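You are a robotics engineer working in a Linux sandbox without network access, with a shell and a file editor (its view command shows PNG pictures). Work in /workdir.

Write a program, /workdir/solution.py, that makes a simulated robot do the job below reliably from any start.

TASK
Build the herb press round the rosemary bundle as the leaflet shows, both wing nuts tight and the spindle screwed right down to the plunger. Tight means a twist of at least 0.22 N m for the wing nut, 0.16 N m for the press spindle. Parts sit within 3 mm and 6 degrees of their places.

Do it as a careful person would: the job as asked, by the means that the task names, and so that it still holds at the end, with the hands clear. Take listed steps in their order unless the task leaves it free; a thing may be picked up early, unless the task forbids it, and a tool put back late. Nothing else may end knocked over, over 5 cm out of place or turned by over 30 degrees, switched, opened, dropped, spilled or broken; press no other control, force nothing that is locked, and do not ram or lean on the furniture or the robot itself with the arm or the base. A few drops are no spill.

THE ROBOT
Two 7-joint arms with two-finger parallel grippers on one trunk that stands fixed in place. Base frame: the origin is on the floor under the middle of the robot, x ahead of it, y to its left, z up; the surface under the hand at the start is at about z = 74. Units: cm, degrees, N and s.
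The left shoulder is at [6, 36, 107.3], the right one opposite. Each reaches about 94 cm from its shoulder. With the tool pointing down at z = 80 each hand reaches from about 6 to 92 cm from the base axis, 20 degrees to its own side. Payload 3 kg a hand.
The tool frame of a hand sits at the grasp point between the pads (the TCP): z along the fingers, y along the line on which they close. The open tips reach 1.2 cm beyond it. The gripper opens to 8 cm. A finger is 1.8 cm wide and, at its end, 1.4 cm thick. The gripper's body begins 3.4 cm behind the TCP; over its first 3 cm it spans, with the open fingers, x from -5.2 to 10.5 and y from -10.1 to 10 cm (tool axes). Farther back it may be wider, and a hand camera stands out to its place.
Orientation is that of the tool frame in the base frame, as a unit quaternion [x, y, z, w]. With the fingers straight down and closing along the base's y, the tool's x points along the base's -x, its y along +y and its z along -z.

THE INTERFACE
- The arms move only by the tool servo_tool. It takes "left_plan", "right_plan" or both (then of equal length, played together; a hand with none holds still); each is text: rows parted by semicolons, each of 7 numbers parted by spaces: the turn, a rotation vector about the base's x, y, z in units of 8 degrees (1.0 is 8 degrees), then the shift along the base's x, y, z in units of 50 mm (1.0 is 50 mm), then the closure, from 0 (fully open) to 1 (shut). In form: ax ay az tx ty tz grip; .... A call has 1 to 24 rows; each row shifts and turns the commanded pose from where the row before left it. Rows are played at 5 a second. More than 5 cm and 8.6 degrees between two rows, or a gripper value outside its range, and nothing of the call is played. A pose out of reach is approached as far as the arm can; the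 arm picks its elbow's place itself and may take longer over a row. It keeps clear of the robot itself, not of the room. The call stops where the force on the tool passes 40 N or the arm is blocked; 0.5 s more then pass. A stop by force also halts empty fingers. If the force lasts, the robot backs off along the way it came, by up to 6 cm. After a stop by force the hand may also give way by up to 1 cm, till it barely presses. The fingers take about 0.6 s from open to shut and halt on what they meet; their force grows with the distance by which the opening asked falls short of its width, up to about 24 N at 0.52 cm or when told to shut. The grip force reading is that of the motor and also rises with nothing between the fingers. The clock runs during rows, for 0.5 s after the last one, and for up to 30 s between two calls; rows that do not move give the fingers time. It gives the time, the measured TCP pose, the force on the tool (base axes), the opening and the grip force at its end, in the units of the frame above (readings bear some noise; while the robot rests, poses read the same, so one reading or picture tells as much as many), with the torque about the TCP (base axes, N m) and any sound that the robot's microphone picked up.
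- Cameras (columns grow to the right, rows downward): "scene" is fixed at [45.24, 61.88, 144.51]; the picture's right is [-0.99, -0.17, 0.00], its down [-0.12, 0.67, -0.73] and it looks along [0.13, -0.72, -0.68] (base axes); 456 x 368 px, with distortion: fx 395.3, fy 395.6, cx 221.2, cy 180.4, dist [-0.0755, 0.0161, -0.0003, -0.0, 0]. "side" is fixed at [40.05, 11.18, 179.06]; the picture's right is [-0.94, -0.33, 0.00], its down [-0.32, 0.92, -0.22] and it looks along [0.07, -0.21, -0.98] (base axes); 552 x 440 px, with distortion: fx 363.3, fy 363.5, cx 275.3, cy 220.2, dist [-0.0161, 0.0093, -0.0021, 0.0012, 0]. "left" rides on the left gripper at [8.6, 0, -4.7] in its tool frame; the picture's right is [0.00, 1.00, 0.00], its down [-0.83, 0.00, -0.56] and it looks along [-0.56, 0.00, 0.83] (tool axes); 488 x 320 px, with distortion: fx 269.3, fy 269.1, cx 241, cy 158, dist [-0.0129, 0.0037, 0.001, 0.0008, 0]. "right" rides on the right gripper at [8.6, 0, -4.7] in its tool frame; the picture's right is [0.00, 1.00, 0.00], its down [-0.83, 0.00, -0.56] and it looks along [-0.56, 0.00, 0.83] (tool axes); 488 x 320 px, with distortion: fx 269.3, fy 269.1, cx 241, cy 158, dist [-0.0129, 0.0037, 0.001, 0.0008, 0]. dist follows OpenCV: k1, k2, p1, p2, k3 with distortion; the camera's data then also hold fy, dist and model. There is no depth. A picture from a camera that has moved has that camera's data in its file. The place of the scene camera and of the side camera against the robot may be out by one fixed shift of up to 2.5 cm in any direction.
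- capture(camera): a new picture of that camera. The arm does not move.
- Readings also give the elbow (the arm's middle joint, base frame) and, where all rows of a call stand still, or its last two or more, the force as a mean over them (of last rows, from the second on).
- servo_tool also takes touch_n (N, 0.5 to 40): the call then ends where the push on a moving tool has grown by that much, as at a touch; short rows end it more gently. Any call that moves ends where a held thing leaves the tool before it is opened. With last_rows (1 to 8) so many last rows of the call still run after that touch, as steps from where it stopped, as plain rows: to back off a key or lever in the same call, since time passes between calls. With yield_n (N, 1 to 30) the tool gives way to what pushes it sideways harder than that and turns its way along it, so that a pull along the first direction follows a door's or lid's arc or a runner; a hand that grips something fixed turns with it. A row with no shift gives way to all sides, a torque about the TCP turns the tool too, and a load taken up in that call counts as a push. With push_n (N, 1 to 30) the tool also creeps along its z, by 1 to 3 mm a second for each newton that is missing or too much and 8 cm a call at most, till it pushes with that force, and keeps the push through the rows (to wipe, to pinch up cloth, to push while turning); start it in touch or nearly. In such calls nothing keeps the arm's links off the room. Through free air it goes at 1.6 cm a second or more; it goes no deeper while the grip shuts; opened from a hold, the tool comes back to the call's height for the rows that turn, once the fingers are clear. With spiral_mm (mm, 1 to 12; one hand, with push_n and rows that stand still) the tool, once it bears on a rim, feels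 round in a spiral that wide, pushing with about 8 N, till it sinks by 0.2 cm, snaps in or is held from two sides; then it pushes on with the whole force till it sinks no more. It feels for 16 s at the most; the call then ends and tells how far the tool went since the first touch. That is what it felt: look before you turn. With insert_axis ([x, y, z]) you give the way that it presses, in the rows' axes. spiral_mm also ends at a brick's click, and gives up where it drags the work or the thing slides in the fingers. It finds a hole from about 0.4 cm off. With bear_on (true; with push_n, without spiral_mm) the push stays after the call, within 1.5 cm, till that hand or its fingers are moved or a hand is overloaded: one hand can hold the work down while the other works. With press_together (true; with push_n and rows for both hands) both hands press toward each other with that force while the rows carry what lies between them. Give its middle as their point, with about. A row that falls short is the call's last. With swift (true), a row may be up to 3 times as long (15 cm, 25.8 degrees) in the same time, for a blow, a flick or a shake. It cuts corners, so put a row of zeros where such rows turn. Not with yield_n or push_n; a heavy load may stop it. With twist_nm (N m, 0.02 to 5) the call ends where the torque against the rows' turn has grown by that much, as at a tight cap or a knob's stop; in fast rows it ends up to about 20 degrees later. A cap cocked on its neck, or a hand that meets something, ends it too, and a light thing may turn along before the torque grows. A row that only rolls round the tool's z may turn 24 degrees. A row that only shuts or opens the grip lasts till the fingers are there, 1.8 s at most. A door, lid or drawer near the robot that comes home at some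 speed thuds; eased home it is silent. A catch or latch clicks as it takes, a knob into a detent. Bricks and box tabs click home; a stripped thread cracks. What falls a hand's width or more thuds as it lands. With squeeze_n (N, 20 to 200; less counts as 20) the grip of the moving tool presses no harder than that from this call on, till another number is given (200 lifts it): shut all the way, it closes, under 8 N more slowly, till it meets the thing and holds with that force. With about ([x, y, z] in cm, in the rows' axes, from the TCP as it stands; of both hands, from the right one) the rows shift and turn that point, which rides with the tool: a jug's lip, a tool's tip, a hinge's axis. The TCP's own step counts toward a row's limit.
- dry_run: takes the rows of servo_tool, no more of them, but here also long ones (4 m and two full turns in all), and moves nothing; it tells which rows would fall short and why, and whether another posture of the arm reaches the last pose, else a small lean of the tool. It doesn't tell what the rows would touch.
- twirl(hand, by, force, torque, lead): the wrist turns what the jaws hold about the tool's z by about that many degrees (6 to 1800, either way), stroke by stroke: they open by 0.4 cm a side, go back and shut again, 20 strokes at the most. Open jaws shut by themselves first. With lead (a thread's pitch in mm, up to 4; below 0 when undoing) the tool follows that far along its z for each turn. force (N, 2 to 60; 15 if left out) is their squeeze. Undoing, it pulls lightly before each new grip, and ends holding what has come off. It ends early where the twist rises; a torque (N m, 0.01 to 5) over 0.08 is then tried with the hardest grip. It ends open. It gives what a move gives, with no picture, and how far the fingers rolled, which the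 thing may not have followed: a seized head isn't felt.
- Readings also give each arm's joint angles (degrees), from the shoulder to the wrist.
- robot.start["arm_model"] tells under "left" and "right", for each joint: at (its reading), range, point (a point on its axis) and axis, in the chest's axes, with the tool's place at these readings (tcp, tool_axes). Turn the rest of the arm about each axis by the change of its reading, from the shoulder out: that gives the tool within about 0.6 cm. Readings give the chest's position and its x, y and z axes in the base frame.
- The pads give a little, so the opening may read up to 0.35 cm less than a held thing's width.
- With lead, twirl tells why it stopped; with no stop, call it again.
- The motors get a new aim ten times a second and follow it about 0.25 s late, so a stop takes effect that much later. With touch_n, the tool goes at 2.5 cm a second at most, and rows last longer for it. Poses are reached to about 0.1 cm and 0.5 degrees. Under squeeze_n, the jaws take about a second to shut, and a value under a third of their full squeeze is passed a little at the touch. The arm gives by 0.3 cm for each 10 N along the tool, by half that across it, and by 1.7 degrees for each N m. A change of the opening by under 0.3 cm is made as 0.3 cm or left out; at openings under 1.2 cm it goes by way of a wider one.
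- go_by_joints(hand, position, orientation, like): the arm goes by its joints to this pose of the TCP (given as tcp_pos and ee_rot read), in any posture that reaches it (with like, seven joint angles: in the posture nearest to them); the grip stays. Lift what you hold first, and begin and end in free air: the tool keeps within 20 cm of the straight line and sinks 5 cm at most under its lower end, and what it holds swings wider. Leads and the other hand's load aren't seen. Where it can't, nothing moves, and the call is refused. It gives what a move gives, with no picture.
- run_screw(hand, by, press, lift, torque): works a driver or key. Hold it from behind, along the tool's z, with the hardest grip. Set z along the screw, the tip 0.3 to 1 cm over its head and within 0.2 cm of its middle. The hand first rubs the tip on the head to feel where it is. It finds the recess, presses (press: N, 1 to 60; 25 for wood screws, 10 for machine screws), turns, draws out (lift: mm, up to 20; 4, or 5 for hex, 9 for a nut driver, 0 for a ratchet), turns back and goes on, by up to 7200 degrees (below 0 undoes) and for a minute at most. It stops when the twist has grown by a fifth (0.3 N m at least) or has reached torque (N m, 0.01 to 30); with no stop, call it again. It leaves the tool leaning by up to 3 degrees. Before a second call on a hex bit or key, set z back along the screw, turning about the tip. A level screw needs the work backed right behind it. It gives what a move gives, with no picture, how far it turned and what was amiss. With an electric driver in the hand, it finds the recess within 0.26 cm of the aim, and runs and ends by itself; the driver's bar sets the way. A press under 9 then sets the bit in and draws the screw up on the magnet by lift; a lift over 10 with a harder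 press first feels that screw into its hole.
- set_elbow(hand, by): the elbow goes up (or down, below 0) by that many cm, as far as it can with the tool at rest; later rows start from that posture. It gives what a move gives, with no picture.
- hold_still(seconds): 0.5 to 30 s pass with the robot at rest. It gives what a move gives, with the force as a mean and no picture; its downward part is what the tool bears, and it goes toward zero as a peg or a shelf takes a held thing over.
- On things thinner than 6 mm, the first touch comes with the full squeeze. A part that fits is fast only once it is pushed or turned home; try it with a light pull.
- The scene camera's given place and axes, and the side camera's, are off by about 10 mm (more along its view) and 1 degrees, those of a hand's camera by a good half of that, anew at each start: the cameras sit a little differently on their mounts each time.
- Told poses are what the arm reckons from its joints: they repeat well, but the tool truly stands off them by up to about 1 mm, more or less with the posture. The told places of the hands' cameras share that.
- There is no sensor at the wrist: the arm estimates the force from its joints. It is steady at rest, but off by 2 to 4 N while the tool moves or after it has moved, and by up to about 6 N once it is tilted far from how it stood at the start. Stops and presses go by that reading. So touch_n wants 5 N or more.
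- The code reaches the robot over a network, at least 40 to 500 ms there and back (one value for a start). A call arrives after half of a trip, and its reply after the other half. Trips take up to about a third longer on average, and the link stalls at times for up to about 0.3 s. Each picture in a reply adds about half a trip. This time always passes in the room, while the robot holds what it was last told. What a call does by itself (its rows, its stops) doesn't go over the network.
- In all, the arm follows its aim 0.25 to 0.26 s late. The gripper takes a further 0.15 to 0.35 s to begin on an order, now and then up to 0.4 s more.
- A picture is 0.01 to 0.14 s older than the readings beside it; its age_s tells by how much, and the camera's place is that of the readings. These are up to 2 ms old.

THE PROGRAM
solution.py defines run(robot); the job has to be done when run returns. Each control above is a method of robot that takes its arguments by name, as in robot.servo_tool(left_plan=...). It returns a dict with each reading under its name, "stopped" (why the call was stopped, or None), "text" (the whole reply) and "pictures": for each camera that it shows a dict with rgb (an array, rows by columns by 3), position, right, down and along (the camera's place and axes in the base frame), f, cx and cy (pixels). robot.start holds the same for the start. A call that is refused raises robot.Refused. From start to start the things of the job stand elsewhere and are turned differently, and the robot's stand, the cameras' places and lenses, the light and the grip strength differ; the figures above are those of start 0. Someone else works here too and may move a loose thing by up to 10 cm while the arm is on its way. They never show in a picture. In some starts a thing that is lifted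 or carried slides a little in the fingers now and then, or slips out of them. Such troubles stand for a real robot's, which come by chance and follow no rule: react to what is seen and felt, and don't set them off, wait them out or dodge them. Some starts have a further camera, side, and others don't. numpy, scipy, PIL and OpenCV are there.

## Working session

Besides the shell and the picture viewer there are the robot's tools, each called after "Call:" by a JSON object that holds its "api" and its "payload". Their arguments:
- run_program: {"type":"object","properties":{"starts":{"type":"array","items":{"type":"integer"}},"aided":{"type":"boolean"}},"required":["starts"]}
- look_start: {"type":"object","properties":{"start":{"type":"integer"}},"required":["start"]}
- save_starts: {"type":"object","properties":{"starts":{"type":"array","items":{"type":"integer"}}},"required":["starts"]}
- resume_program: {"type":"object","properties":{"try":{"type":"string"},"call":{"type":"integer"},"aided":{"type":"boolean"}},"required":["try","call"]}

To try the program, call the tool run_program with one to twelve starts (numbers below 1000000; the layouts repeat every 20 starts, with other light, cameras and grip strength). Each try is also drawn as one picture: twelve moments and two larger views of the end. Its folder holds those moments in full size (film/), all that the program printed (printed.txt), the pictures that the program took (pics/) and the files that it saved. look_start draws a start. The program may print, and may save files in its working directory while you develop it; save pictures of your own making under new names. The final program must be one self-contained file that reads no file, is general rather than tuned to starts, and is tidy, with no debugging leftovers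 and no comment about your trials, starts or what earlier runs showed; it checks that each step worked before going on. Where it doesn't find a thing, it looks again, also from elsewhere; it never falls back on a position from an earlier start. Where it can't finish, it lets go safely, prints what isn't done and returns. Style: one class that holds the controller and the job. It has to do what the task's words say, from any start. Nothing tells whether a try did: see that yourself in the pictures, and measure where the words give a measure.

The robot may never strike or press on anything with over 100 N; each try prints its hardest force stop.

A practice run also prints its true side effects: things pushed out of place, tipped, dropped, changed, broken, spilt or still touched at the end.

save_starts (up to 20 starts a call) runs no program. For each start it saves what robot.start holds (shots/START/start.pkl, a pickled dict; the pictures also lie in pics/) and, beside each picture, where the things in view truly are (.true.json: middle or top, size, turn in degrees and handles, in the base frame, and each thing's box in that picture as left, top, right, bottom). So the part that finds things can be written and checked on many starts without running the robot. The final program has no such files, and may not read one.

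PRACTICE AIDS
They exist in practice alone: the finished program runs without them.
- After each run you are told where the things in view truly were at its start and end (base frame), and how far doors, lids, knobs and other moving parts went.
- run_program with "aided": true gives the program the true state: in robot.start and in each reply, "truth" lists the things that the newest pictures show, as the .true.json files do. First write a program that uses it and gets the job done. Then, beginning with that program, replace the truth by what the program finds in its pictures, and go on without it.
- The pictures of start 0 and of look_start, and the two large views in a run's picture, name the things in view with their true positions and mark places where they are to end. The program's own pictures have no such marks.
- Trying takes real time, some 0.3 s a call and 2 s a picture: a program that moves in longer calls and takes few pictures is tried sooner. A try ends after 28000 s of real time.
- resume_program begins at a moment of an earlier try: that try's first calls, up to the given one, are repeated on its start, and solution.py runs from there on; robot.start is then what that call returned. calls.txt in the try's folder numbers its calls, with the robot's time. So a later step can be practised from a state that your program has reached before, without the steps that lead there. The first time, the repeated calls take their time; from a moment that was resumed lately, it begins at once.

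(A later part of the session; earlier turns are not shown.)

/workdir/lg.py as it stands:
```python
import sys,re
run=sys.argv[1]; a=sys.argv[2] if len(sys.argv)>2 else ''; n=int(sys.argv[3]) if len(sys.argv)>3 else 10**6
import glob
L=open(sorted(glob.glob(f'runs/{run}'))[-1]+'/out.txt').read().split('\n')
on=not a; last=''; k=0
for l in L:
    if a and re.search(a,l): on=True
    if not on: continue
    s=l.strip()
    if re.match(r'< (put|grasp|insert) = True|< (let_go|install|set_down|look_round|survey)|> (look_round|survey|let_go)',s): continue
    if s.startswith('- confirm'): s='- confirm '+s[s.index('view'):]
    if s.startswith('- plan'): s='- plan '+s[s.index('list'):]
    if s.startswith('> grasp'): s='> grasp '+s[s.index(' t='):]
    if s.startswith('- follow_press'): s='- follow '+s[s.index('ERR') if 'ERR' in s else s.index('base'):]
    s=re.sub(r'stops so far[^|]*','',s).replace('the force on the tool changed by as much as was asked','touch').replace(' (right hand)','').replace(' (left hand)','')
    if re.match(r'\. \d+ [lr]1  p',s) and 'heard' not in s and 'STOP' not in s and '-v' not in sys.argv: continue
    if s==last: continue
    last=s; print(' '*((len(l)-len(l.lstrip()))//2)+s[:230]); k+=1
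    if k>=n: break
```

```bash
cd /workdir && python lg.py 017_start11 'install nut' 400 | grep -v -e 'follow ERR' -e 'stroke right' -e 'stroke left' -e 'look_closer' -e "twist_nm" -e 'lower ' | cut -c1-200 | head -90
```

```text
> install nut [59.37 -30.68 75.59] tilt 89.2 sc 0.57 ERR [-0.03 0.02 -0.01] ttilt 90 yaw 147/148 on base [-7.8 0.0 14.8] t=304.4 n=185
 > find nut [59.37 -30.68 75.59] tilt 89.2 sc 0.57 ERR [-0.03 0.02 -0.01] ttilt 90 yaw 147/148 t=304.4 n=185
 < find = None nut [59.39 -30.74 75.59] tilt 89.9 sc 1.00 ERR [-0.01 -0.04 -0.01] ttilt 90 yaw 147/148
 - plan list19 = None
   unreachable r [63.4 -0.6 89.5] lean 70 roll -41 str 51
 - plan list19 = way(r [59.6 -30.4 76.3] lean 20 roll -4 str 51 glean -70 at [0.0 0.0 1.5] cost 2.5)
 > grasp  t=316.4 n=194
  - confirm view51 = True nut [59.40 -30.74 75.59] tilt 89.6 sc 1.00 ERR [0.00 -0.04 -0.01] ttilt 90 yaw 148/148 rate 1.11
  . 198 r9 {'touch_n': 9} p=[59.62, -30.44, 76.29] F=[-1.2, -0.4, 0.6] M=-0.08 w=5.57 g=0.0 q7=-13.4
  . 199 r1 {'squeeze_n': 200} p=[59.62, -30.44, 76.27] F=[-1.4, -0.5, 0.4] M=-0.08 w=3.75 g=38.1 q7=-13.4
 - measure_load view52 = True nut [59.37 -30.73 81.61] tilt 89.6 sc 1.00 ERR [-0.03 -0.03 0.01] ttilt 90 yaw 147/148 held [1.18 0.00 1.15] ax [-0.94 -0.00 -0.34] x [-0.11 0.95 0.30] 1.13
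 > put on crossbar [-3.2 0.0 1.4] t=328.2 n=201
   unreachable r [63.4 -0.6 89.5] lean 70 roll -41 str 51
  - measure_load view53 = True nut [63.92 -0.31 91.51] tilt 0.1 sc 1.00 ERR [0.02 -0.01 0.01] ttilt 1 yaw 121/121 held [1.18 0.00 1.15] ax [-0.94 -0.00 -0.34] x [-0.11 0.95 0.30] 1.15
  > insert right [63.49 -0.95 89.50] on crossbar [-3.2 0.0 1.4] [0.00 0.00 0.00] t=336.1 n=206
   . 207 r5 {'touch_n': 8} p=[63.48, -0.95, 90.14] F=[-0.7, -5.8, 4.2] M=0.44 w=3.75 g=37.8 q7=-164.3
    . 208 r5 {'touch_n': 6} p=[63.52, -0.95, 89.53] F=[-2.5, -4.3, 5.6] M=0.32 w=3.75 g=38.4 q7=-164.7
  - confirm view54 = True nut [64.04 -0.38 89.17] tilt 0.0 sc 1.00 ERR [0.14 0.12 0.07] ttilt 0 yaw 122/122 rate 1.18
 - plan list3 = way(r [64.0 -0.4 89.6] lean 0 roll 46 str 59 glean 0 at [0.0 0.0 1.6] cost 0.3)
 > grasp  t=343.7 n=214
  - confirm view55 = True nut [63.95 -0.47 89.14] tilt 0.0 sc 1.00 ERR [0.05 0.03 0.04] ttilt 0 yaw 121/122 rate 1.08
  . 218 r9 {'touch_n': 9} p=[63.92, -0.45, 89.6] F=[-2.4, -1.0, 2.4] M=-0.05 w=4.0 g=0.1 q7=-93.9
  . 219 r1 {'squeeze_n': 200} p=[63.93, -0.46, 89.56] F=[-1.7, 0.1, 2.4] M=-0.11 w=1.6 g=38.0 q7=-93.9
 - measure_load view56 = True nut [63.90 -0.46 95.11] tilt 0.2 sc 1.00 ERR [-0.00 0.04 0.01] ttilt 0 yaw 122/122 held [-0.00 0.00 1.55] ax [-0.00 0.00 -1.00] x [-1.00 -0.00 -0.00] 1.13
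 > put on base [-7.8 0.0 14.8] t=356.1 n=221
  - measure_load view57 = True nut [64.03 -5.02 92.57] tilt 0.2 sc 1.00 ERR [0.03 -0.02 -0.03] ttilt 0 yaw 121/121 held [-0.00 0.00 1.55] ax [-0.00 0.00 -1.00] x [-1.00 -0.00 -0.00] 1.11
  > insert right [64.06 -5.00 90.35] on base [-7.8 0.0 14.8] [0.00 0.00 0.00] t=359.5 n=225
   . 226 r5 {'touch_n': 8} p=[64.02, -5.02, 91.18] F=[-2.4, -1.0, -0.1] M=0.0 w=1.6 g=38.3 q7=-97.4
    . 227 r7 {'touch_n': 6} p=[64.01, -5.04, 90.31] F=[-2.9, -1.0, 2.0] M=0.08 w=1.6 g=38.1 q7=-97.4 STOP stopped in row 7: touch;
 > screw_down nut [64.06 -5.00 89.89] tilt 0.0 sc 1.00 ERR [0.06 -0.00 -0.01] ttilt 0 yaw 121/127 on base [-7.8 0.0 14.8] t=363.2 n=227
  - confirm view58 = True nut [64.12 -5.18 89.72] tilt 0.0 sc 1.00 ERR [0.12 -0.18 -0.08] ttilt 0 yaw -64/-42 rate 0.75
  - confirm view59 = True nut [64.16 -5.22 89.43] tilt 0.0 sc 1.00 ERR [0.16 -0.22 -0.07] ttilt 0 yaw -62/-40 rate 0.82
  - confirm view60 = True nut [64.35 -5.32 89.25] tilt 0.0 sc 1.00 ERR [0.15 -0.12 -0.05] ttilt 0 yaw -56/-40 rate 0.76
  - confirm view61 = True nut [64.31 -5.75 89.42] tilt 0.0 sc 1.00 ERR [0.11 -0.55 0.32] ttilt 0 yaw 101/115 rate 0.7
 < screw_down = False nut [64.31 -5.75 89.42] tilt 0.0 sc 0.00 ERR [0.11 -0.55 0.32] ttilt 0 yaw 101/115
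 > find nut [64.31 -5.75 89.42] tilt 0.0 sc 0.00 ERR [0.11 -0.55 0.32] ttilt 0 yaw 101/115 t=495.7 n=284
 < find = None nut [64.21 -5.23 89.12] tilt 0.0 sc 1.00 ERR [0.01 -0.03 0.02] ttilt 0 yaw 115/115
 > screw_down nut [64.21 -5.23 89.12] tilt 0.0 sc 1.00 ERR [0.01 -0.03 0.02] ttilt 0 yaw 115/115 on base [-7.8 0.0 14.8] t=506.3 n=290
  - plan list3 = way(r [64.2 -5.2 89.6] lean 0 roll 42 str 57 glean 0 at [0.0 0.0 1.6] cost 0.3)
  > grasp  t=506.3 n=291
   - confirm view65 = True nut [64.21 -5.23 89.12] tilt 0.0 sc 1.00 ERR [0.01 -0.03 0.02] ttilt 0 yaw 115/115 rate 1.12
   . 295 r9 {'touch_n': 9} p=[64.22, -5.19, 89.55] F=[-2.8, -0.4, 0.1] M=0.08 w=4.0 g=0.2 q7=-89.4
   . 296 r1 {'squeeze_n': 200} p=[64.21, -5.2, 89.55] F=[-3.1, -0.8, 0.3] M=0.08 w=1.6 g=38.4 q7=-89.4
  - confirm view66 = True nut [64.20 -5.30 89.19] tilt 0.0 sc 1.00 ERR [0.00 -0.10 0.09] ttilt 0 yaw 80/108 rate 0.81
  - confirm view67 = True nut [64.17 -5.34 89.21] tilt 0.0 sc 1.00 ERR [-0.03 -0.14 0.11] ttilt 0 yaw 60/88 rate 0.8
  - confirm view68 = True nut [64.17 -5.29 89.19] tilt 0.0 sc 1.00 ERR [-0.03 -0.09 0.09] ttilt 0 yaw 50/78 rate 0.74
  - confirm view69 = True nut [64.16 -5.27 89.18] tilt 0.0 sc 1.00 ERR [-0.04 -0.07 0.08] ttilt 0 yaw 43/72 rate 0.7
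  - confirm view70 = True nut [64.14 -5.28 89.19] tilt 0.0 sc 1.00 ERR [-0.06 -0.08 0.09] ttilt 0 yaw 34/64 rate 0.73
  - confirm view71 = True nut [64.13 -5.29 89.17] tilt 0.0 sc 1.00 ERR [-0.07 -0.09 0.07] ttilt 0 yaw 33/64 rate 0.7
 < screw_down = True nut [64.13 -5.29 89.17] tilt 0.0 sc 1.00 ERR [-0.07 -0.09 0.07] ttilt 0 yaw 33/64
> install nut [53.51 -23.47 75.58] tilt 89.1 sc 0.54 ERR [-0.09 0.03 -0.02] ttilt 90 yaw 165/167 on base [7.8 0.0 14.8] t=607.2 n=373
 > find nut [53.51 -23.47 75.58] tilt 89.1 sc 0.54 ERR [-0.09 0.03 -0.02] ttilt 90 yaw 165/167 t=607.2 n=373
 < find = None nut [53.56 -23.49 75.62] tilt 89.9 sc 1.00 ERR [-0.04 0.01 0.02] ttilt 90 yaw 166/167
 - plan list40 = None
   unreachable r [63.6 -0.5 89.8] lean 90 roll -100 str 48
   unreachable r [63.6 -0.5 90.0] lean 90 roll -100 str 48
 - plan list40 = way(l [53.7 -23.1 76.0] lean 0 roll -8 str 68 glean 90 at [0.0 0.0 1.5] cost 6.9)
 > grasp  t=624.2 n=386
  - confirm view75 = True nut [53.58 -23.49 75.60] tilt 90.3 sc 1.00 ERR [-0.02 0.01 0.00] ttilt 90 yaw 167/167 rate 0.99
  . 391 l9 {'touch_n': 9} p=[53.68, -22.99, 76.07] F=[0.2, -0.2, -1.3] M=0.0 w=5.57 g=0.2 q7=-35.4
  . 392 l1 {'squeeze_n': 200} p=[53.68, -23.0, 76.06] F=[-0.2, -0.1, -1.1] M=-0.01 w=3.75 g=38.0 q7=-35.4
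 - measure_load view76 = True nut [53.60 -23.39 81.61] tilt 90.4 sc 1.00 ERR [0.00 0.11 0.01] ttilt 90 yaw 167/167 held [-1.50 0.00 0.44] ax [1.00 -0.00 -0.00] x [-0.00 -0.95 0.32] 1.0
 > put on crossbar [-3.2 0.0 1.4] t=638.3 n=394
  - measure_load view77 = True nut [63.99 -0.48 91.84] tilt 0.4 sc 1.00 ERR [-0.01 0.02 0.04] ttilt 1 yaw 76/77 held [-1.50 0.00 0.44] ax [1.00 -0.00 -0.00] x [-0.00 -0.95 0.32] 1.12
  > insert left [63.55 -0.53 89.77] on crossbar [-3.2 0.0 1.4] [0.00 0.00 0.00] t=646.9 n=399
   . 400 l5 {'touch_n': 8} p=[63.63, -0.55, 91.08] F=[-1.4, 0.0, -1.8] M=0.26 w=3.75 g=37.6 q7=-27.0 STOP stopped in row 5: touch;
    . 401 l6 {'touch_n': 6} p=[63.58, -0.52, 91.08] F=[-0.2, -1.1, -1.8] M=0.4 w=3.75 g=37.9 q7=-26.9 STOP stopped in row 3: touch;
    . 402 l6 {'touch_n': 6} p=[63.6, -0.53, 91.08] F=[-1.5, -0.2, -1.5] M=0.38 w=3.75 g=38.3 q7=-26.9 STOP stopped in row 2: touch;
  < insert = False
  - measure_load view78 = True nut [63.94 -0.44 91.72] tilt 0.3 sc 1.00 ERR [0.04 0.06 0.02] ttilt 0 yaw 77/78 held [-1.50 0.00 0.44] ax [1.00 -0.00 -0.00] x [-0.00 -0.95 0.32] 1.11
  - confirm view78 = False crossbar [63.89 2.76 87.74] tilt 0.0 sc 1.00 ERR [-0.01 0.16 0.24] ttilt 0 yaw 91/92 rate 0.03
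  > insert left [63.55 -0.53 89.77] on crossbar [-3.2 0.0 1.4] [0.00 0.00 0.00] t=654.7 n=407
   . 408 l5 {'touch_n': 8} p=[63.54, -0.6, 91.08] F=[-1.7, -0.1, -2.4] M=0.18 w=3.75 g=37.6 q7=-26.7 STOP stopped in row 5: touch;
    . 409 l6 {'touch_n': 6} p=[63.54, -0.61, 91.08] F=[-0.5, 0.5, -3.7] M=0.12 w=3.75 g=37.6 q7=-26.7 STOP stopped in row 2: touch;
    . 410 l6 {'touch_n': 6} p=[63.56, -0.59, 91.08] F=[-1.0, 0.2, -3.8] M=0.09 w=3.72 g=37.4 q7=-26.4 STOP stopped in row 2: touch;
  < insert = False
  - measure_load view79 = True nut [63.90 -0.47 91.79] tilt 0.4 sc 1.00 ERR [0.00 0.03 -0.01] ttilt 0 yaw 77/77 held [-1.50 0.00 0.44] ax [1.00 -0.00 -0.00] x [-0.00 -0.95 0.32] 1.14
  - confirm view79 = False crossbar [63.89 2.76 87.74] tilt 0.0 sc 1.00 ERR [-0.01 0.16 0.24] ttilt 0 yaw 91/92 rate 0.03
  > insert left [63.55 -0.53 89.77] on crossbar [-3.2 0.0 1.4] [0.00 0.00 0.00] t=662.4 n=415
   . 416 l5 {'touch_n': 8} p=[63.64, -0.49, 91.06] F=[-0.5, 0.1, -3.3] M=0.16 w=3.72 g=37.7 q7=-26.3 STOP stopped in row 5: touch;
    . 417 l6 {'touch_n': 6} p=[63.64, -0.48, 91.06] F=[-1.8, -0.6, -3.4] M=0.23 w=3.72 g=38.1 q7=-26.3 STOP stopped in row 2: touch;
    . 418 l6 {'touch_n': 6} p=[63.64, -0.47, 91.05] F=[-2.1, -0.2, -2.6] M=0.18 w=3.72 g=37.4 q7=-26.2 STOP stopped in row 2: touch;
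  < insert = False
  - measure_load view80 = True nut [63.92 -0.50 91.77] tilt 0.4 sc 1.00 ERR [0.02 0.00 0.07] ttilt 0 yaw 77/77 held [-1.50 0.00 0.44] ax [1.00 -0.00 -0.00] x [-0.00 -0.95 0.32] 1.13
  - confirm view80 = False crossbar [63.89 2.76 87.74] tilt 0.0 sc 1.00 ERR [-0.01 0.16 0.24] ttilt 0 yaw 91/92 rate 0.02
  > insert left [63.55 -0.53 89.77] on crossbar [-3.2 0.0 1.4] [0.00 0.00 0.00] t=670.2 n=423
   . 424 l5 {'touch_n': 8} p=[63.61, -0.54, 91.1] F=[-0.2, 0.7, -2.5] M=0.25 w=3.72 g=37.9 q7=-26.3 STOP stopped in row 5: touch;
    . 425 l6 {'touch_n': 6} p=[63.62, -0.55, 91.1] F=[-0.4, -0.3, -2.7] M=0.34 w=3.72 g=37.7 q7=-26.3 STOP stopped in row 2: touch;
    . 426 l6 {'touch_n': 6} p=[63.62, -0.55, 91.1] F=[-1.1, -0.8, -3.2] M=0.36 w=3.72 g=37.6 q7=-26.3 STOP stopped in row 2: touch;
  < insert = False
```

```bash
cd /workdir && python lg.py 017_start19 'install nut' 400 | grep -v -e 'follow ERR' -e 'stroke right' -e 'stroke left' -e 'look_closer' -e "twist_nm" -e 'lower ' -e 'touch_n' -e '< put = False' | cut -c1-200 | head -90
```

```text
> install nut [61.98 -37.74 75.10] tilt 73.6 sc 0.29 ERR [1.88 -14.94 -0.50] ttilt 90 yaw 167/-2 on base [-7.8 0.0 14.8] t=576.2 n=373
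 > find nut [61.98 -37.74 75.10] tilt 73.6 sc 0.29 ERR [1.88 -14.94 -0.50] ttilt 90 yaw 167/-2 t=576.2 n=373
 < find = None nut [60.12 -22.84 75.61] tilt 89.1 sc 1.00 ERR [0.02 -0.04 0.01] ttilt 90 yaw -1/-2
 - plan list26 = None
 - plan list26 = way(r [60.1 -23.3 76.0] lean 1 roll 30 str 48 glean 90 at [0.0 0.0 1.5] cost 2.6)
 > grasp  t=610.5 n=393
  - confirm view94 = True nut [60.11 -22.84 75.61] tilt 89.3 sc 1.00 ERR [0.01 -0.04 0.01] ttilt 90 yaw -1/-2 rate 1.07
  . 398 r1 {'squeeze_n': 200} p=[60.14, -23.28, 76.07] F=[-0.3, 0.2, 1.2] M=0.02 w=3.71 g=44.7 q7=-35.1
 - measure_load view95 = True nut [60.10 -22.83 81.67] tilt 89.4 sc 1.00 ERR [-0.00 0.07 0.07] ttilt 90 yaw -1/-2 held [-1.51 0.00 0.42] ax [1.00 -0.00 -0.00] x [-0.00 -0.95 -0.31] 1.16
 > put on crossbar [-3.2 0.0 1.4] t=621.6 n=400
  - measure_load view96 = True nut [57.48 7.11 91.75] tilt 0.2 sc 1.00 ERR [0.08 -0.19 0.15] ttilt 1 yaw -147/-147 held [-1.27 -0.00 0.37] ax [1.00 0.00 -0.00] x [0.00 -0.95 -0.31] 1.17
  > insert right [57.45 6.96 89.28] on crossbar [-3.2 0.0 1.4] [0.00 0.00 0.00] t=631.8 n=405
  - confirm view97 = True nut [57.31 7.51 89.04] tilt 0.0 sc 1.00 ERR [0.01 0.01 -0.06] ttilt 0 yaw -147/-147 rate 1.08
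 - plan list4 = way(l [57.3 7.5 89.5] lean 0 roll -73 str 50 glean 0 at [0.0 0.0 1.6] cost 0.8)
 > grasp  t=646.9 n=415
  - confirm view98 = True nut [57.31 7.50 89.06] tilt 0.0 sc 1.00 ERR [0.01 -0.00 -0.04] ttilt 0 yaw -147/-147 rate 1.21
  . 420 l1 {'squeeze_n': 200} p=[57.33, 7.47, 89.53] F=[-0.3, 0.5, 1.8] M=-0.06 w=1.57 g=45.2 q7=-103.6
 - measure_load view99 = True nut [57.27 7.47 95.14] tilt 0.3 sc 1.00 ERR [-0.03 -0.03 -0.06] ttilt 0 yaw -147/-147 held [0.00 0.00 1.55] ax [-0.00 -0.00 -1.00] x [-1.00 -0.00 -0.00] 1.14
 > put on base [-7.8 0.0 14.8] t=659.7 n=422
  - measure_load view100 = True nut [52.98 5.52 92.60] tilt 0.3 sc 1.00 ERR [0.08 0.02 0.00] ttilt 0 yaw -28/-28 held [0.00 0.00 1.55] ax [-0.00 -0.00 -1.00] x [-1.00 -0.00 -0.00] 1.22
  > insert left [52.89 5.59 90.45] on base [-7.8 0.0 14.8] [0.00 0.00 0.00] t=665.5 n=426
 > screw_down nut [52.89 5.59 89.98] tilt 0.0 sc 1.00 ERR [-0.01 -0.01 0.08] ttilt 0 yaw -27/-27 on base [-7.8 0.0 14.8] t=669.3 n=428
  - confirm view101 = True nut [53.06 5.51 89.90] tilt 0.0 sc 1.00 ERR [0.16 -0.09 0.10] ttilt 0 yaw 148/148 rate 1.18
 < screw_down = False nut [53.06 5.51 89.90] tilt 0.0 sc 0.00 ERR [0.16 -0.09 0.10] ttilt 0 yaw 148/148
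 > find nut [53.06 5.51 89.90] tilt 0.0 sc 0.00 ERR [0.16 -0.09 0.10] ttilt 0 yaw 148/148 t=680.9 n=433
 < find = None nut [52.94 5.60 89.79] tilt 0.0 sc 1.00 ERR [0.04 -0.00 -0.01] ttilt 0 yaw 147/148
 > screw_down nut [52.94 5.60 89.79] tilt 0.0 sc 1.00 ERR [0.04 -0.00 -0.01] ttilt 0 yaw 147/148 on base [-7.8 0.0 14.8] t=691.2 n=439
  - plan list4 = way(l [52.9 5.6 90.3] lean 0 roll 45 str 47 glean 0 at [0.0 0.0 1.6] cost 0.0)
  > grasp  t=691.2 n=440
   - confirm view105 = True nut [52.94 5.60 89.79] tilt 0.0 sc 1.00 ERR [0.04 -0.00 -0.01] ttilt 0 yaw 147/148 rate 1.08
   . 445 l1 {'squeeze_n': 200} p=[52.95, 5.58, 90.2] F=[0.6, 1.1, 1.2] M=-0.2 w=1.57 g=44.7 q7=16.7
  - confirm view106 = True nut [53.09 5.50 89.87] tilt 0.0 sc 1.00 ERR [0.19 -0.10 0.17] ttilt 0 yaw -33/-33 rate 1.09
 < screw_down = False nut [53.09 5.50 89.87] tilt 0.0 sc 0.00 ERR [0.19 -0.10 0.17] ttilt 0 yaw -33/-33
 > find nut [53.09 5.50 89.87] tilt 0.0 sc 0.00 ERR [0.19 -0.10 0.17] ttilt 0 yaw -33/-33 t=716.7 n=450
 < find = None nut [52.93 5.61 89.76] tilt 0.0 sc 1.00 ERR [0.03 0.01 0.06] ttilt 0 yaw 147/-33
 - plan list4 = way(l [52.9 5.6 90.2] lean 0 roll 45 str 47 glean 0 at [0.0 0.0 1.6] cost 0.5)
 > grasp  t=727.1 n=458
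  - confirm view110 = True nut [52.92 5.60 89.76] tilt 0.0 sc 1.00 ERR [0.02 0.00 0.06] ttilt 0 yaw 147/-33 rate 1.06
  . 463 l1 {'squeeze_n': 200} p=[52.86, 5.66, 90.24] F=[0.2, 0.4, 1.2] M=-0.33 w=1.57 g=44.8 q7=22.1
 . 464 l6  p=[52.91, 5.61, 96.29] F=[0.8, 0.5, 0.6] M=-0.35 w=0.0 g=34.6 q7=17.1 STOP stopped in row 6: the held thing left the tool; the commanded pose is now the measured one
 > find nut [52.91 5.61 95.83] tilt 0.2 sc 0.00 ERR [3.11 0.91 6.13] ttilt 0 yaw 147/-32 t=743.5 n=464
    . 501 l11  p=[49.78, -0.51, 89.06] F=[-1.0, 1.1, 4.7] M=-0.33 w=8.01 g=0.2 q7=61.9 STOP | stopped in row 11: the force on the tool passed its limit at 42 N (the readings are from after the stop); 
 < find = None nut [53.20 7.20 79.12] tilt 91.8 sc 1.00 ERR [3.40 2.50 -10.58] ttilt 0 yaw 87/-32
 - plan list0 = None
end 845.7 real 1734 ['drip pan', 'drain disc', 'sieve tube', 'rosemary bundle', 'plunger', 'sleeve', 'sleeve', 'crossbar']
```

```bash
cd /workdir && python lg.py 017_start4 '' 1000 | grep -v -e 'follow ERR' -e 'stroke right' -e 'stroke left' -e 'look_closer' -e "twist_nm" -e 'lower ' -e 'touch_n' -e '< put = False' -e 'squeeze_n' -e '> insert' -e 'grasp  t' | cut -c1-180 | awk '/install crossbar/{on=1} on' | head -70
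```

```text
> install crossbar [50.04 -40.08 75.53] tilt 11.5 sc 1.18 ERR [0.04 -0.08 -0.07] ttilt 12 yaw 75/75 on base [0.0 0.0 12.6] t=284.6 n=172
 - plan list4 = way(r [49.9 -40.1 76.4] lean 12 roll 35 str 34 glean 0 at [0.0 0.0 1.8] cost 1.1)
  - confirm view45 = True crossbar [50.04 -40.06 75.56] tilt 12.0 sc 1.18 ERR [0.04 -0.06 -0.04] ttilt 12 yaw 75/75 rate 1.25
 - measure_load view46 = True crossbar [48.83 -39.67 81.43] tilt 11.6 sc 1.18 ERR [0.03 -0.07 0.03] ttilt 12 yaw 75/75 held [0.00 -0.00 1.80] ax [0.00 0.00 -1.00] x [-1.00 -0.00 0.
 > put on base [0.0 0.0 12.6] t=296.9 n=181
  - measure_load view47 = True crossbar [62.41 -6.09 92.33] tilt 0.2 sc 1.18 ERR [0.11 0.01 -0.07] ttilt 0 yaw 150/150 held [0.00 -0.00 1.80] ax [0.00 0.00 -1.00] x [-1.00 -0.00 0.
  - confirm view48 = True crossbar [62.39 -6.12 87.57] tilt 0.0 sc 1.18 ERR [0.09 -0.02 0.07] ttilt 0 yaw 150/150 rate 1.23
> install nut [67.04 -43.21 75.63] tilt 88.4 sc 0.53 ERR [0.14 -0.01 0.03] ttilt 90 yaw -152/-151 on base [-7.8 0.0 14.8] t=313.1 n=191
 > find nut [67.04 -43.21 75.63] tilt 88.4 sc 0.53 ERR [0.14 -0.01 0.03] ttilt 90 yaw -152/-151 t=313.1 n=191
 < find = None nut [66.98 -43.25 75.61] tilt 88.7 sc 1.00 ERR [0.08 -0.05 0.01] ttilt 90 yaw -153/-151
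 - plan list33 = None
 - plan list33 = way(r [66.8 -42.9 76.3] lean 19 roll -112 str 51 glean 70 at [0.0 0.0 1.5] cost 2.7)
  - confirm view52 = True nut [66.98 -43.23 75.64] tilt 89.4 sc 1.00 ERR [0.08 -0.03 0.04] ttilt 90 yaw -152/-151 rate 1.01
 - measure_load view53 = True nut [66.95 -43.23 81.63] tilt 89.4 sc 1.00 ERR [0.05 -0.03 0.13] ttilt 90 yaw -152/-151 held [-1.20 0.00 1.10] ax [0.94 0.00 -0.34] x [0.11 -0.95 0.30
 > put on right board [7.1 2.1 4.3] t=342.1 n=207
  - measure_load view54 = True nut [67.92 -48.46 82.29] tilt 1.1 sc 1.00 ERR [0.02 -0.16 0.49] ttilt 1 yaw 146/147 held [-0.76 0.01 0.87] ax [0.94 -0.01 -0.34] x [0.09 -0.95 0.30] 
  - confirm view55 = True nut [67.90 -48.48 79.58] tilt 0.0 sc 1.00 ERR [-0.00 -0.18 0.18] ttilt 0 yaw 146/146 rate 1.11
 - plan list2 = way(r [67.9 -48.5 80.0] lean 0 roll -67 str 55 glean 0 at [0.0 0.0 1.6] cost 0.2)
  - confirm view56 = True nut [67.95 -48.36 79.39] tilt 0.0 sc 1.00 ERR [0.05 -0.06 -0.01] ttilt 0 yaw 147/146 rate 1.09
 - measure_load view57 = True nut [67.91 -48.32 85.35] tilt 0.3 sc 1.00 ERR [0.01 -0.02 -0.05] ttilt 0 yaw 146/146 held [0.00 0.00 1.55] ax [0.00 0.00 -1.00] x [1.00 0.00 -0.00] 0.
 > put on base [-7.8 0.0 14.8] t=370.1 n=227
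  - measure_load view58 = True nut [69.11 -9.88 92.58] tilt 0.2 sc 1.00 ERR [0.11 -0.08 -0.02] ttilt 0 yaw -60/-60 held [0.00 0.00 1.55] ax [0.00 0.00 -1.00] x [1.00 0.00 -0.00] 1.
 > screw_down nut [69.15 -10.01 89.89] tilt 0.0 sc 1.00 ERR [0.15 -0.01 -0.01] ttilt 0 yaw -60/-50 on base [-7.8 0.0 14.8] t=381.1 n=233
  - confirm view59 = True nut [69.37 -10.33 89.63] tilt 0.0 sc 1.00 ERR [0.37 -0.33 -0.17] ttilt 0 yaw 119/134 rate 0.77
 < screw_down = False nut [69.37 -10.33 89.63] tilt 0.0 sc 0.00 ERR [0.37 -0.33 -0.17] ttilt 0 yaw 119/134
 > find nut [69.37 -10.33 89.63] tilt 0.0 sc 0.00 ERR [0.37 -0.33 -0.17] ttilt 0 yaw 119/134 t=392.0 n=238
 < find = None nut [69.10 -10.08 89.84] tilt 0.0 sc 1.00 ERR [0.10 -0.08 0.04] ttilt 0 yaw 133/134
 > screw_down nut [69.10 -10.08 89.84] tilt 0.0 sc 1.00 ERR [0.10 -0.08 0.04] ttilt 0 yaw 133/134 on base [-7.8 0.0 14.8] t=400.4 n=244
  - plan list3 = way(r [69.1 -10.1 90.3] lean 0 roll 66 str 60 glean 0 at [0.0 0.0 1.6] cost 0.0)
   - confirm view63 = True nut [69.13 -10.07 89.81] tilt 0.0 sc 1.00 ERR [0.13 -0.07 0.01] ttilt 0 yaw 134/134 rate 1.25
  - confirm view64 = True nut [69.03 -9.87 89.90] tilt 0.0 sc 1.00 ERR [0.03 0.23 0.20] ttilt 0 yaw -67/-67 rate 1.15
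  - confirm view65 = True nut [69.02 -9.87 89.67] tilt 0.0 sc 1.00 ERR [0.02 0.23 0.17] ttilt 0 yaw -68/-69 rate 1.18
 < screw_down = False nut [69.02 -9.87 89.67] tilt 0.0 sc 0.00 ERR [0.02 0.23 0.17] ttilt 0 yaw -68/-69
 > find nut [69.02 -9.87 89.67] tilt 0.0 sc 0.00 ERR [0.02 0.23 0.17] ttilt 0 yaw -68/-69 t=456.8 n=273
 < find = None nut [69.13 -10.09 89.50] tilt 0.0 sc 1.00 ERR [0.13 0.01 0.00] ttilt 0 yaw 111/-69
 > screw_down nut [69.13 -10.09 89.50] tilt 0.0 sc 1.00 ERR [0.13 0.01 0.00] ttilt 0 yaw 111/-69 on base [-7.8 0.0 14.8] t=465.2 n=279
  - plan list3 = way(r [69.1 -10.1 90.0] lean 0 roll 44 str 60 glean 0 at [0.0 0.0 1.6] cost 0.0)
   - confirm view69 = True nut [69.12 -10.09 89.51] tilt 0.0 sc 1.00 ERR [0.12 0.01 0.01] ttilt 0 yaw 111/-69 rate 1.06
  - confirm view70 = True nut [69.02 -9.91 89.58] tilt 0.0 sc 1.00 ERR [0.02 0.19 0.18] ttilt 0 yaw -68/112 rate 1.15
  - confirm view71 = True nut [69.04 -9.86 89.33] tilt 0.0 sc 1.00 ERR [-0.06 0.14 0.13] ttilt 0 yaw -69/110 rate 1.16
  - confirm view72 = True nut [69.11 -9.88 89.02] tilt 0.0 sc 1.00 ERR [0.01 0.12 -0.08] ttilt 0 yaw 77/-80 rate 0.75
  - confirm view73 = True nut [69.13 -10.02 89.09] tilt 0.0 sc 1.00 ERR [0.03 0.08 -0.01] ttilt 0 yaw 67/-86 rate 0.67
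  - confirm view74 = True nut [69.07 -10.06 89.16] tilt 0.0 sc 1.00 ERR [-0.03 0.04 0.06] ttilt 0 yaw 48/-104 rate 0.78
  - confirm view75 = True nut [69.05 -10.11 89.19] tilt 0.0 sc 1.00 ERR [-0.05 -0.01 0.09] ttilt 0 yaw 42/-110 rate 0.75
  - confirm view76 = True nut [69.06 -10.09 89.18] tilt 0.0 sc 1.00 ERR [-0.04 0.01 0.08] ttilt 0 yaw 37/-116 rate 0.77
  - confirm view77 = True nut [69.10 -10.07 89.16] tilt 0.0 sc 1.00 ERR [-0.00 0.03 0.06] ttilt 0 yaw 33/-120 rate 0.82
 < screw_down = False nut [69.10 -10.07 89.16] tilt 0.0 sc 0.00 ERR [-0.00 0.03 0.06] ttilt 0 yaw 33/-120
 > find nut [69.10 -10.07 89.16] tilt 0.0 sc 0.00 ERR [-0.00 0.03 0.06] ttilt 0 yaw 33/-120 t=651.1 n=409
 < find = None nut [69.07 -10.16 88.99] tilt 6.3 sc 1.00 ERR [-0.03 -0.06 -0.11] ttilt 0 yaw 59/-120
 - plan list1 = None
 - plan list1 = way(r [69.1 -10.1 89.5] lean 6 roll -9 str 62 glean 0 at [0.0 0.0 1.6] cost 0.0)
  - confirm view81 = True nut [69.12 -10.13 89.13] tilt 0.0 sc 1.00 ERR [0.02 -0.03 0.03] ttilt 0 yaw 60/-120 rate 1.1
 . 423 r6  p=[69.11, -10.17, 95.21] F=[0.1, 0.1, 0.3] M=0.0 w=0.0 g=35.2 q7=-21.0 STOP stopped in row 6: the held thing left the tool; the commanded pose is now the measured one
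 > find nut [69.11 -10.17 94.75] tilt 0.2 sc 0.00 ERR [-0.79 0.53 5.65] ttilt 0 yaw 60/-121 t=673.3 n=423
 < find = None nut [69.98 -10.76 89.12] tilt 0.0 sc 1.00 ERR [0.08 -0.06 0.02] ttilt 0 yaw 59/-121
 - plan list1 = None
 - plan list1 = way(r [70.0 -10.8 89.6] lean 0 roll -7 str 60 glean 0 at [0.0 0.0 1.6] cost 0.0)
  - confirm view85 = True nut [69.98 -10.76 89.12] tilt 0.0 sc 1.00 ERR [0.08 -0.06 0.02] ttilt 0 yaw 59/-121 rate 1.14
 . 437 r5  p=[69.95, -10.83, 95.55] F=[0.1, 1.2, 1.2] M=0.01 w=0.0 g=34.9 q7=-22.0 STOP stopped in row 5: the held thing left the tool; the commanded pose is now the measured one
 > find nut [69.95 -10.83 95.09] tilt 0.2 sc 0.00 ERR [-0.85 0.67 5.99] ttilt 0 yaw 59/-121 t=699.5 n=437
 < find = None nut [70.91 -11.50 88.90] tilt 4.6 sc 1.00 ERR [0.11 -0.00 -0.20] ttilt 0 yaw 57/-121
 - plan list1 = None
 - plan list1 = way(r [70.9 -11.5 89.4] lean 5 roll -6 str 59 glean 0 at [0.0 0.0 1.6] cost 0.0)
  - confirm view89 = True nut [70.91 -11.52 89.10] tilt 0.0 sc 1.00 ERR [0.11 -0.02 -0.00] ttilt 0 yaw 59/-121 rate 1.12
 . 451 r6  p=[70.92, -11.61, 95.45] F=[-1.0, 2.5, 0.3] M=-0.15 w=0.0 g=30.8 q7=-23.6 STOP stopped in row 6: the held thing left the tool; the commanded pose is now the measured one
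 > find nut [70.92 -11.61 94.99] tilt 0.2 sc 0.00 ERR [-0.88 0.79 5.89] ttilt 0 yaw 59/-122 t=726.2 n=451
    . 466 r11  p=[65.03, -7.02, 89.04] F=[-0.5, 1.3, 1.4] M=-0.05 w=7.98 g=0.1 q7=45.2 STOP | stopped in row 11: the force on the tool passed its limit at 40 N (the readings are fr
    . 476 r4  p=[65.97, -3.67, 89.48] F=[-2.1, 1.3, 3.6] M=-0.05 w=7.98 g=0.7 q7=89.1 STOP | stopped in row 4: the force on the tool passed its limit at 40 N (the readings are from
    . 477 r10  p=[65.41, -6.69, 89.09] F=[0.0, 0.3, 4.5] M=-0.03 w=7.99 g=0.6 q7=51.4 STOP | stopped in row 10: the force on the tool passed its limit at 61 N (the readings are fro
 < find = None nut [69.39 -7.46 75.30] tilt 87.7 sc 1.00 ERR [-2.41 4.94 -13.80] ttilt 0 yaw -102/-122
```

```bash
cd /workdir && for s in 2 7 11 16 19 4; do echo == $s; grep -n -E '> (install|find|set_down|bring)|< (insert|put|grasp) = False|heard|passed its limit|blocked|left the tool' runs/017_start$s/out.txt | awk '/install nut/{exit} {print}' | sed -E 's/\[[^]]*\] tilt.*( t=[0-9.]+).*/\1/' | cut -c1-170; done
```

```text
== 2
21:> bring_base_near t=40.8 n=27
24:> install pan  t=40.8
50:> install disc  t=102.7
76:> install tube  t=131.1
102:> install bundle  t=159.3
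128:> install plunger  t=187.9
154:> install sleeve  t=215.7
180:> install sleeve  t=255.4
207:> install crossbar  t=290.1
== 7
21:> bring_base_near t=36.1 n=27
36:> install pan  t=94.2
62:> install disc  t=126.0
88:> install tube  t=152.0
89:  > find tube  t=152.0
99:  < grasp = False 
100:  > find tube  t=166.6
139:> install bundle  t=223.1
140:  > find bundle  t=223.1
172:> install plunger  t=258.6
198:> install sleeve  t=283.0
225:> install sleeve  t=319.2
252:> install crossbar  t=349.5
260:  . 222 r5  p=[59.31, -30.66, 82.26] F=[0.6, 0.6, -0.7] M=0.09 w=0.0 g=30.8 q7=-53.2 STOP stopped in row 5 (right hand): the held thing left the tool; the commanded p
261:  > find crossbar  t=361.9
== 11
21:> bring_base_near t=38.1 n=27
24:> install pan  t=38.1
51:> install disc  t=99.5
77:> install tube  t=125.9
103:> install bundle  t=154.1
129:> install plunger  t=180.2
155:> install sleeve  t=205.9
182:> install sleeve  t=243.2
209:> install crossbar  t=274.4
== 16
21:> bring_base_near t=38.3 n=27
24:> install pan  t=38.3
50:> install disc  t=96.4
76:> install tube  t=123.2
102:> install bundle  t=149.1
103:  > find bundle  t=149.1
135:> install plunger  t=185.1
161:> install sleeve  t=209.4
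187:> install sleeve  t=245.4
216:> install crossbar  t=277.4
== 19
21:> bring_base_near t=36.9 n=27
60:> install pan  t=148.3
86:> install disc  t=175.4
112:> install tube  t=200.5
130:    < insert = False 
161:    < insert = False 
192:    < insert = False 
223:    < insert = False 
224:  < put = False 
225:  > set_down t=310.3 n=188
270:> install bundle  t=346.3
278:  . 226 l6  p=[66.48, 40.58, 83.65] F=[0.8, 1.9, -1.3] M=-0.23 w=3.33 g=0.1 q7=-26.6 STOP stopped in row 6 (left hand): the held thing left the tool; the commanded po
279:  > find bundle  t=358.5
295:    . 243 l11  p=[61.84, 15.81, 89.55] F=[-0.4, 1.4, 1.5] M=-0.31 w=2.83 g=0.2 q7=7.9 STOP heard: thud | stopped in row 9 (left hand): the held thing left the tool; t
296:  < put = False 
297:  > find bundle  t=383.6
316:  > set_down t=408.4 n=259
318:    < put = False 
320:    < put = False 
362:  > find bundle  t=448.8
370:> install plunger  t=458.1
396:> install sleeve  t=484.8
423:> install sleeve  t=520.6
450:> install crossbar  t=550.3
== 4
21:> bring_base_near t=37.6 n=27
24:> install pan  t=37.6
43:    < insert = False 
60:> install disc  t=108.5
86:> install tube  t=135.6
112:> install bundle  t=161.2
138:> install plunger  t=188.6
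164:> install sleeve  t=214.7
190:> install sleeve  t=253.2
217:> install crossbar  t=284.6
```

```bash
cd /workdir && python lg.py 017_start16 'install crossbar' 30 | cut -c1-200; python lg.py 017_start19 'install tube' 48 | cut -c1-200;  python lg.py 017_start4 'install pan' 32 | cut -c1-200
```

```text
> install crossbar [49.55 -16.22 75.51] tilt 27.4 sc 1.16 ERR [-0.05 -0.02 0.01] ttilt 28 yaw 83/-97 on base [0.0 0.0 12.6] t=277.4 n=171
 - plan list0 = None
end 283.6 real 658 ['drip pan', 'drain disc', 'sieve tube', 'rosemary bundle', 'plunger', 'sleeve', 'sleeve']

> install tube [59.65 51.27 77.52] tilt 19.3 sc 0.89 ERR [0.05 -0.13 0.02] ttilt 14 yaw -161/-11 on disc [0.0 0.0 1.2] t=200.5 n=111
 - plan list149 = way(l [59.7 51.8 79.0] lean 19 roll 6 str 50 glean 0 at [0.0 0.0 4.6] cost 0.1)
 > grasp  t=200.5 n=113
  - confirm view36 = True tube [59.64 51.28 77.49] tilt 18.5 sc 0.89 ERR [0.04 -0.12 -0.01] ttilt 14 yaw -150/-11 rate 0.8
  . 117 l10 {'touch_n': 9} p=[59.62, 51.86, 78.88] F=[0.3, 0.4, -0.2] M=0.05 w=7.59 g=0.1 q7=-3.5
  . 118 l1 {'squeeze_n': 200} p=[59.63, 51.78, 78.93] F=[-0.3, 1.6, -0.1] M=-0.01 w=4.9 g=45.0 q7=-3.3
 - measure_load view37 = True tube [59.57 53.55 84.06] tilt 18.1 sc 0.89 ERR [-0.03 0.25 0.76] ttilt 17 yaw -150/-9 held [-0.00 0.03 3.59] ax [0.00 -0.00 -1.00] x [0.87 -0.50 0.00] 1.0
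 > put on disc [0.0 0.0 1.2] t=212.2 n=120
  - measure_load view38 = True tube [60.33 7.89 83.58] tilt 0.4 sc 0.89 ERR [0.03 -0.01 0.88] ttilt 1 yaw -178/-40 held [-0.00 0.03 3.59] ax [0.00 -0.00 -1.00] x [0.87 -0.50 0.00] 1.05
  - follow ERR [-0.01 0.02 -0.05] ttilt 0 yaw 17/18 fit 0.75
  > insert left [60.37 8.00 80.80] on disc [0.0 0.0 1.2] [0.00 0.00 0.00] t=217.5 n=124
   . 125 l5 {'touch_n': 8} p=[60.36, 8.06, 82.22] F=[-0.5, 1.0, 0.4] M=-0.22 w=4.9 g=45.5 q7=26.7
    . 126 l11 {'touch_n': 6} p=[60.42, 8.08, 81.65] F=[-1.2, 0.3, 0.6] M=-0.14 w=4.9 g=45.1 q7=26.8 STOP stopped in row 6: touch;
   - lower left 80.80 = None left 0.85
    . 127 l7 {'touch_n': 6} p=[60.42, 8.08, 81.65] F=[-1.1, 0.2, 0.9] M=-0.17 w=4.9 g=44.8 q7=26.8 STOP stopped in row 3: touch;
   - lower left 80.80 = None left 0.85
  < insert = False
  - measure_load view39 = True tube [60.37 8.09 83.36] tilt 0.2 sc 0.89 ERR [-0.03 -0.01 0.56] ttilt 1 yaw -179/-40 held [-0.03 0.02 3.81] ax [0.00 -0.00 -1.00] x [0.87 -0.50 0.00] 1.03
  - follow ERR [0.00 0.04 -0.05] ttilt 0 yaw 17/18 fit 0.73
  - confirm view39 = True disc [60.40 8.07 77.05] tilt 0.0 sc 1.00 ERR [-0.00 -0.03 0.05] ttilt 0 yaw 1/40 rate 1.05
  > insert left [60.37 8.06 81.02] on disc [0.0 0.0 1.2] [0.00 0.00 0.00 0.15 0.00 0.00 -0.15 -0.00 -0.00 0.00 0.15 0.00 -0.00 -0.15 -0.00] t=226.0 n=132
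   . 133 l5 {'touch_n': 8} p=[60.43, 8.04, 82.53] F=[0.1, 1.1, -1.0] M=-0.14 w=4.9 g=45.1 q7=25.0
    . 134 l11 {'touch_n': 6} p=[60.4, 8.08, 81.62] F=[-1.6, 1.1, 0.4] M=-0.2 w=4.9 g=44.8 q7=25.9 STOP stopped in row 9: touch;
   - lower left 81.02 = None left 0.60
    . 135 l6 {'touch_n': 6} p=[60.41, 8.08, 81.62] F=[-1.4, 0.8, -0.1] M=-0.22 w=4.9 g=44.9 q7=25.8 STOP stopped in row 3: touch;
   - lower left 81.02 = None left 0.60
   . 136 l3 {'touch_n': 8} p=[60.53, 8.05, 82.56] F=[0.5, 1.4, -1.1] M=-0.36 w=4.9 g=45.6 q7=25.3
    . 137 l11 {'touch_n': 6} p=[60.53, 8.04, 81.64] F=[-1.5, 1.5, -0.3] M=-0.08 w=4.9 g=45.2 q7=25.6 STOP stopped in row 9: touch;
   - lower left 81.02 = None left 0.62
    . 138 l6 {'touch_n': 6} p=[60.53, 8.03, 81.64] F=[-1.9, 1.3, -0.5] M=-0.1 w=4.9 g=45.2 q7=25.5 STOP stopped in row 4: touch;
   - lower left 81.02 = None left 0.62
   . 139 l3 {'touch_n': 8} p=[60.21, 8.04, 82.48] F=[0.4, 0.9, -0.1] M=-0.28 w=4.9 g=44.9 q7=25.4
    . 140 l11 {'touch_n': 6} p=[60.27, 8.03, 81.62] F=[0.5, -0.2, 1.2] M=-0.09 w=4.9 g=45.3 q7=25.6 STOP stopped in row 9: touch;
   - lower left 81.02 = None left 0.60
    . 141 l6 {'touch_n': 6} p=[60.28, 8.03, 81.62] F=[0.4, 0.7, -0.1] M=-0.09 w=4.9 g=45.2 q7=25.6 STOP stopped in row 4: touch;
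   - lower left 81.02 = None left 0.60
   . 142 l3 {'touch_n': 8} p=[60.37, 8.18, 82.49] F=[-0.6, -1.1, -2.3] M=-0.14 w=4.9 g=45.1 q7=25.0
    . 143 l11 {'touch_n': 6} p=[60.39, 8.13, 81.61] F=[0.3, -0.1, 1.7] M=-0.07 w=4.9 g=44.7 q7=25.3 STOP stopped in row 8: touch;
   - lower left 81.02 = None left 0.59
    . 144 l5 {'touch_n': 6} p=[60.39, 8.16, 81.6] F=[-0.9, 0.9, 1.1] M=-0.12 w=4.9 g=45.5 q7=25.2 STOP stopped in row 4: touch;
   - lower left 81.02 = None left 0.58
   . 145 l3 {'touch_n': 8} p=[60.4, 7.91, 82.55] F=[0.8, 0.5, -0.9] M=-0.39 w=4.9 g=45.1 q7=25.0
    . 146 l11 {'touch_n': 6} p=[60.39, 7.89, 81.62] F=[-0.4, 0.3, 0.7] M=-0.28 w=4.9 g=45.4 q7=25.3 STOP stopped in row 9: touch;
   - lower left 81.02 = None left 0.60
    . 147 l6 {'touch_n': 6} p=[60.4, 7.89, 81.62] F=[-0.5, -0.3, 0.4] M=-0.28 w=4.9 g=44.8 q7=25.2 STOP stopped in row 4: touch;
   - lower left 81.02 = None left 0.60
  < insert = False
  - measure_load view40 = True tube [60.46 8.08 83.58] tilt 0.2 sc 0.89 ERR [0.06 -0.02 0.58] ttilt 0 yaw -179/-41 held [-0.03 0.02 3.81] ax [0.00 -0.00 -1.00] x [0.87 -0.50 0.00] 1.04
> install pan [51.23 19.74 76.41] tilt 0.0 sc 0.99 ERR [0.03 -0.06 0.01] ttilt 0 yaw -14/-177 on base [0.0 0.0 1.6] t=37.6 n=27
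 - plan list350 = way(l [55.5 22.3 77.0] lean 0 roll 1 str 44 glean 0 at [0.0 5.0 2.2] cost 0.4)
 > grasp  t=70.1 n=30
  - confirm view16 = True pan [51.21 19.73 76.42] tilt 0.0 sc 0.99 ERR [0.01 -0.07 0.02] ttilt 0 yaw -15/-177 rate 0.94
  . 34 l10 {'touch_n': 9} p=[55.5, 22.28, 77.03] F=[0.8, -1.4, 1.6] M=0.11 w=2.6 g=0.0 q7=-24.2
  . 35 l1 {'squeeze_n': 200} p=[55.49, 22.29, 77.02] F=[0.6, -0.9, 1.9] M=0.04 w=0.27 g=45.1 q7=-24.4
 - measure_load view17 = True pan [51.18 19.77 82.43] tilt 0.2 sc 0.99 ERR [-0.12 -0.13 0.03] ttilt 0 yaw -15/-177 held [-0.00 -4.95 2.20] ax [0.00 -0.00 -1.00] x [-0.71 0.71 0.00] 0.98
 > put on base [0.0 0.0 1.6] t=83.2 n=37
  - measure_load view18 = True pan [62.28 -6.22 80.21] tilt 0.1 sc 0.99 ERR [-0.02 -0.12 0.11] ttilt 0 yaw 0/-162 held [-0.00 -4.95 2.20] ax [0.00 -0.00 -1.00] x [-0.71 0.71 0.00] 1.22
  - follow ERR [0.05 -0.07 -0.05] ttilt 0 yaw 150/150 fit 0.71
  > insert left [65.74 -2.76 77.80] on base [0.0 0.0 1.6] [0.00 0.00 0.00] t=89.0 n=41
   . 42 l5 {'touch_n': 8} p=[65.76, -2.7, 78.9] F=[0.6, -0.9, -0.6] M=0.08 w=0.25 g=44.3 q7=3.7
    . 43 l9 {'touch_n': 6} p=[65.73, -2.68, 78.25] F=[1.2, -0.4, -1.2] M=0.02 w=0.27 g=45.3 q7=3.8 STOP stopped in row 7: touch;
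   - lower left 77.80 = None left 0.45
    . 44 l4 {'touch_n': 6} p=[65.7, -2.68, 78.13] F=[0.4, -0.7, -1.8] M=0.03 w=0.27 g=45.2 q7=3.8 STOP stopped in row 3: touch;
   - lower left 77.80 = None left 0.33
  < insert = False
  - measure_load view19 = True pan [62.35 -6.32 80.09] tilt 0.2 sc 0.99 ERR [-0.05 -0.12 -0.11] ttilt 0 yaw 1/-162 held [-0.09 -4.95 2.34] ax [-0.00 -0.00 -1.00] x [-0.70 0.72 -0.00] 1.2
  - follow ERR [0.06 -0.07 -0.05] ttilt 0 yaw 150/150 fit 0.70
  > insert left [65.75 -2.74 77.93] on base [0.0 0.0 1.6] [0.00 0.00 0.00 0.15 0.00 0.00 -0.15 -0.00 -0.00 0.00 0.15 0.00 -0.00 -0.15 -0.00] t=99.8 n=49
   . 50 l5 {'touch_n': 8} p=[65.72, -2.72, 79.03] F=[1.0, -0.9, -0.7] M=0.08 w=0.27 g=44.4 q7=2.5
    . 51 l9 {'touch_n': 6} p=[65.72, -2.71, 77.83] F=[0.5, -1.4, 0.3] M=0.2 w=0.27 g=44.4 q7=2.5
   - lower left 77.93 = None left -0.10
  - follow ERR [0.04 -0.07 -0.05] ttilt 0 yaw 150/150 fit 0.75
  - confirm view20 = True pan [62.22 -6.18 77.19] tilt 0.0 sc 0.99 ERR [0.02 -0.08 -0.01] ttilt 0 yaw -3/-163 rate 1.13
> install disc [57.22 36.28 75.89] tilt 0.0 sc 1.11 ERR [-0.08 -0.02 0.09] ttilt 0 yaw 11/94 on pan [0.0 0.0 0.4] t=108.5 n=55
 - plan list132 = way(l [57.2 36.3 77.0] lean 0 roll -5 str 43 glean 0 at [0.0 0.0 2.2] cost 0.0)
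 > grasp  t=108.5 n=57
  - confirm view21 = True disc [57.22 36.28 75.85] tilt 0.0 sc 1.11 ERR [-0.08 -0.02 0.05] ttilt 0 yaw 13/94 rate 1.19
  . 61 l10 {'touch_n': 9} p=[57.23, 36.32, 77.0] F=[0.4, -0.9, 1.4] M=0.02 w=7.98 g=0.0 q7=-27.4
  . 62 l1 {'squeeze_n': 200} p=[57.23, 36.32, 76.99] F=[0.4, -0.9, 1.3] M=0.03 w=5.87 g=45.0 q7=-27.4
 - measure_load view22 = True disc [57.24 36.24 81.85] tilt 0.2 sc 1.11 ERR [-0.06 -0.06 0.05] ttilt 0 yaw 13/94 held [-0.00 0.00 2.20] ax [0.00 0.00 -1.00] x [-0.50 0.87 -0.00] 0.94
```

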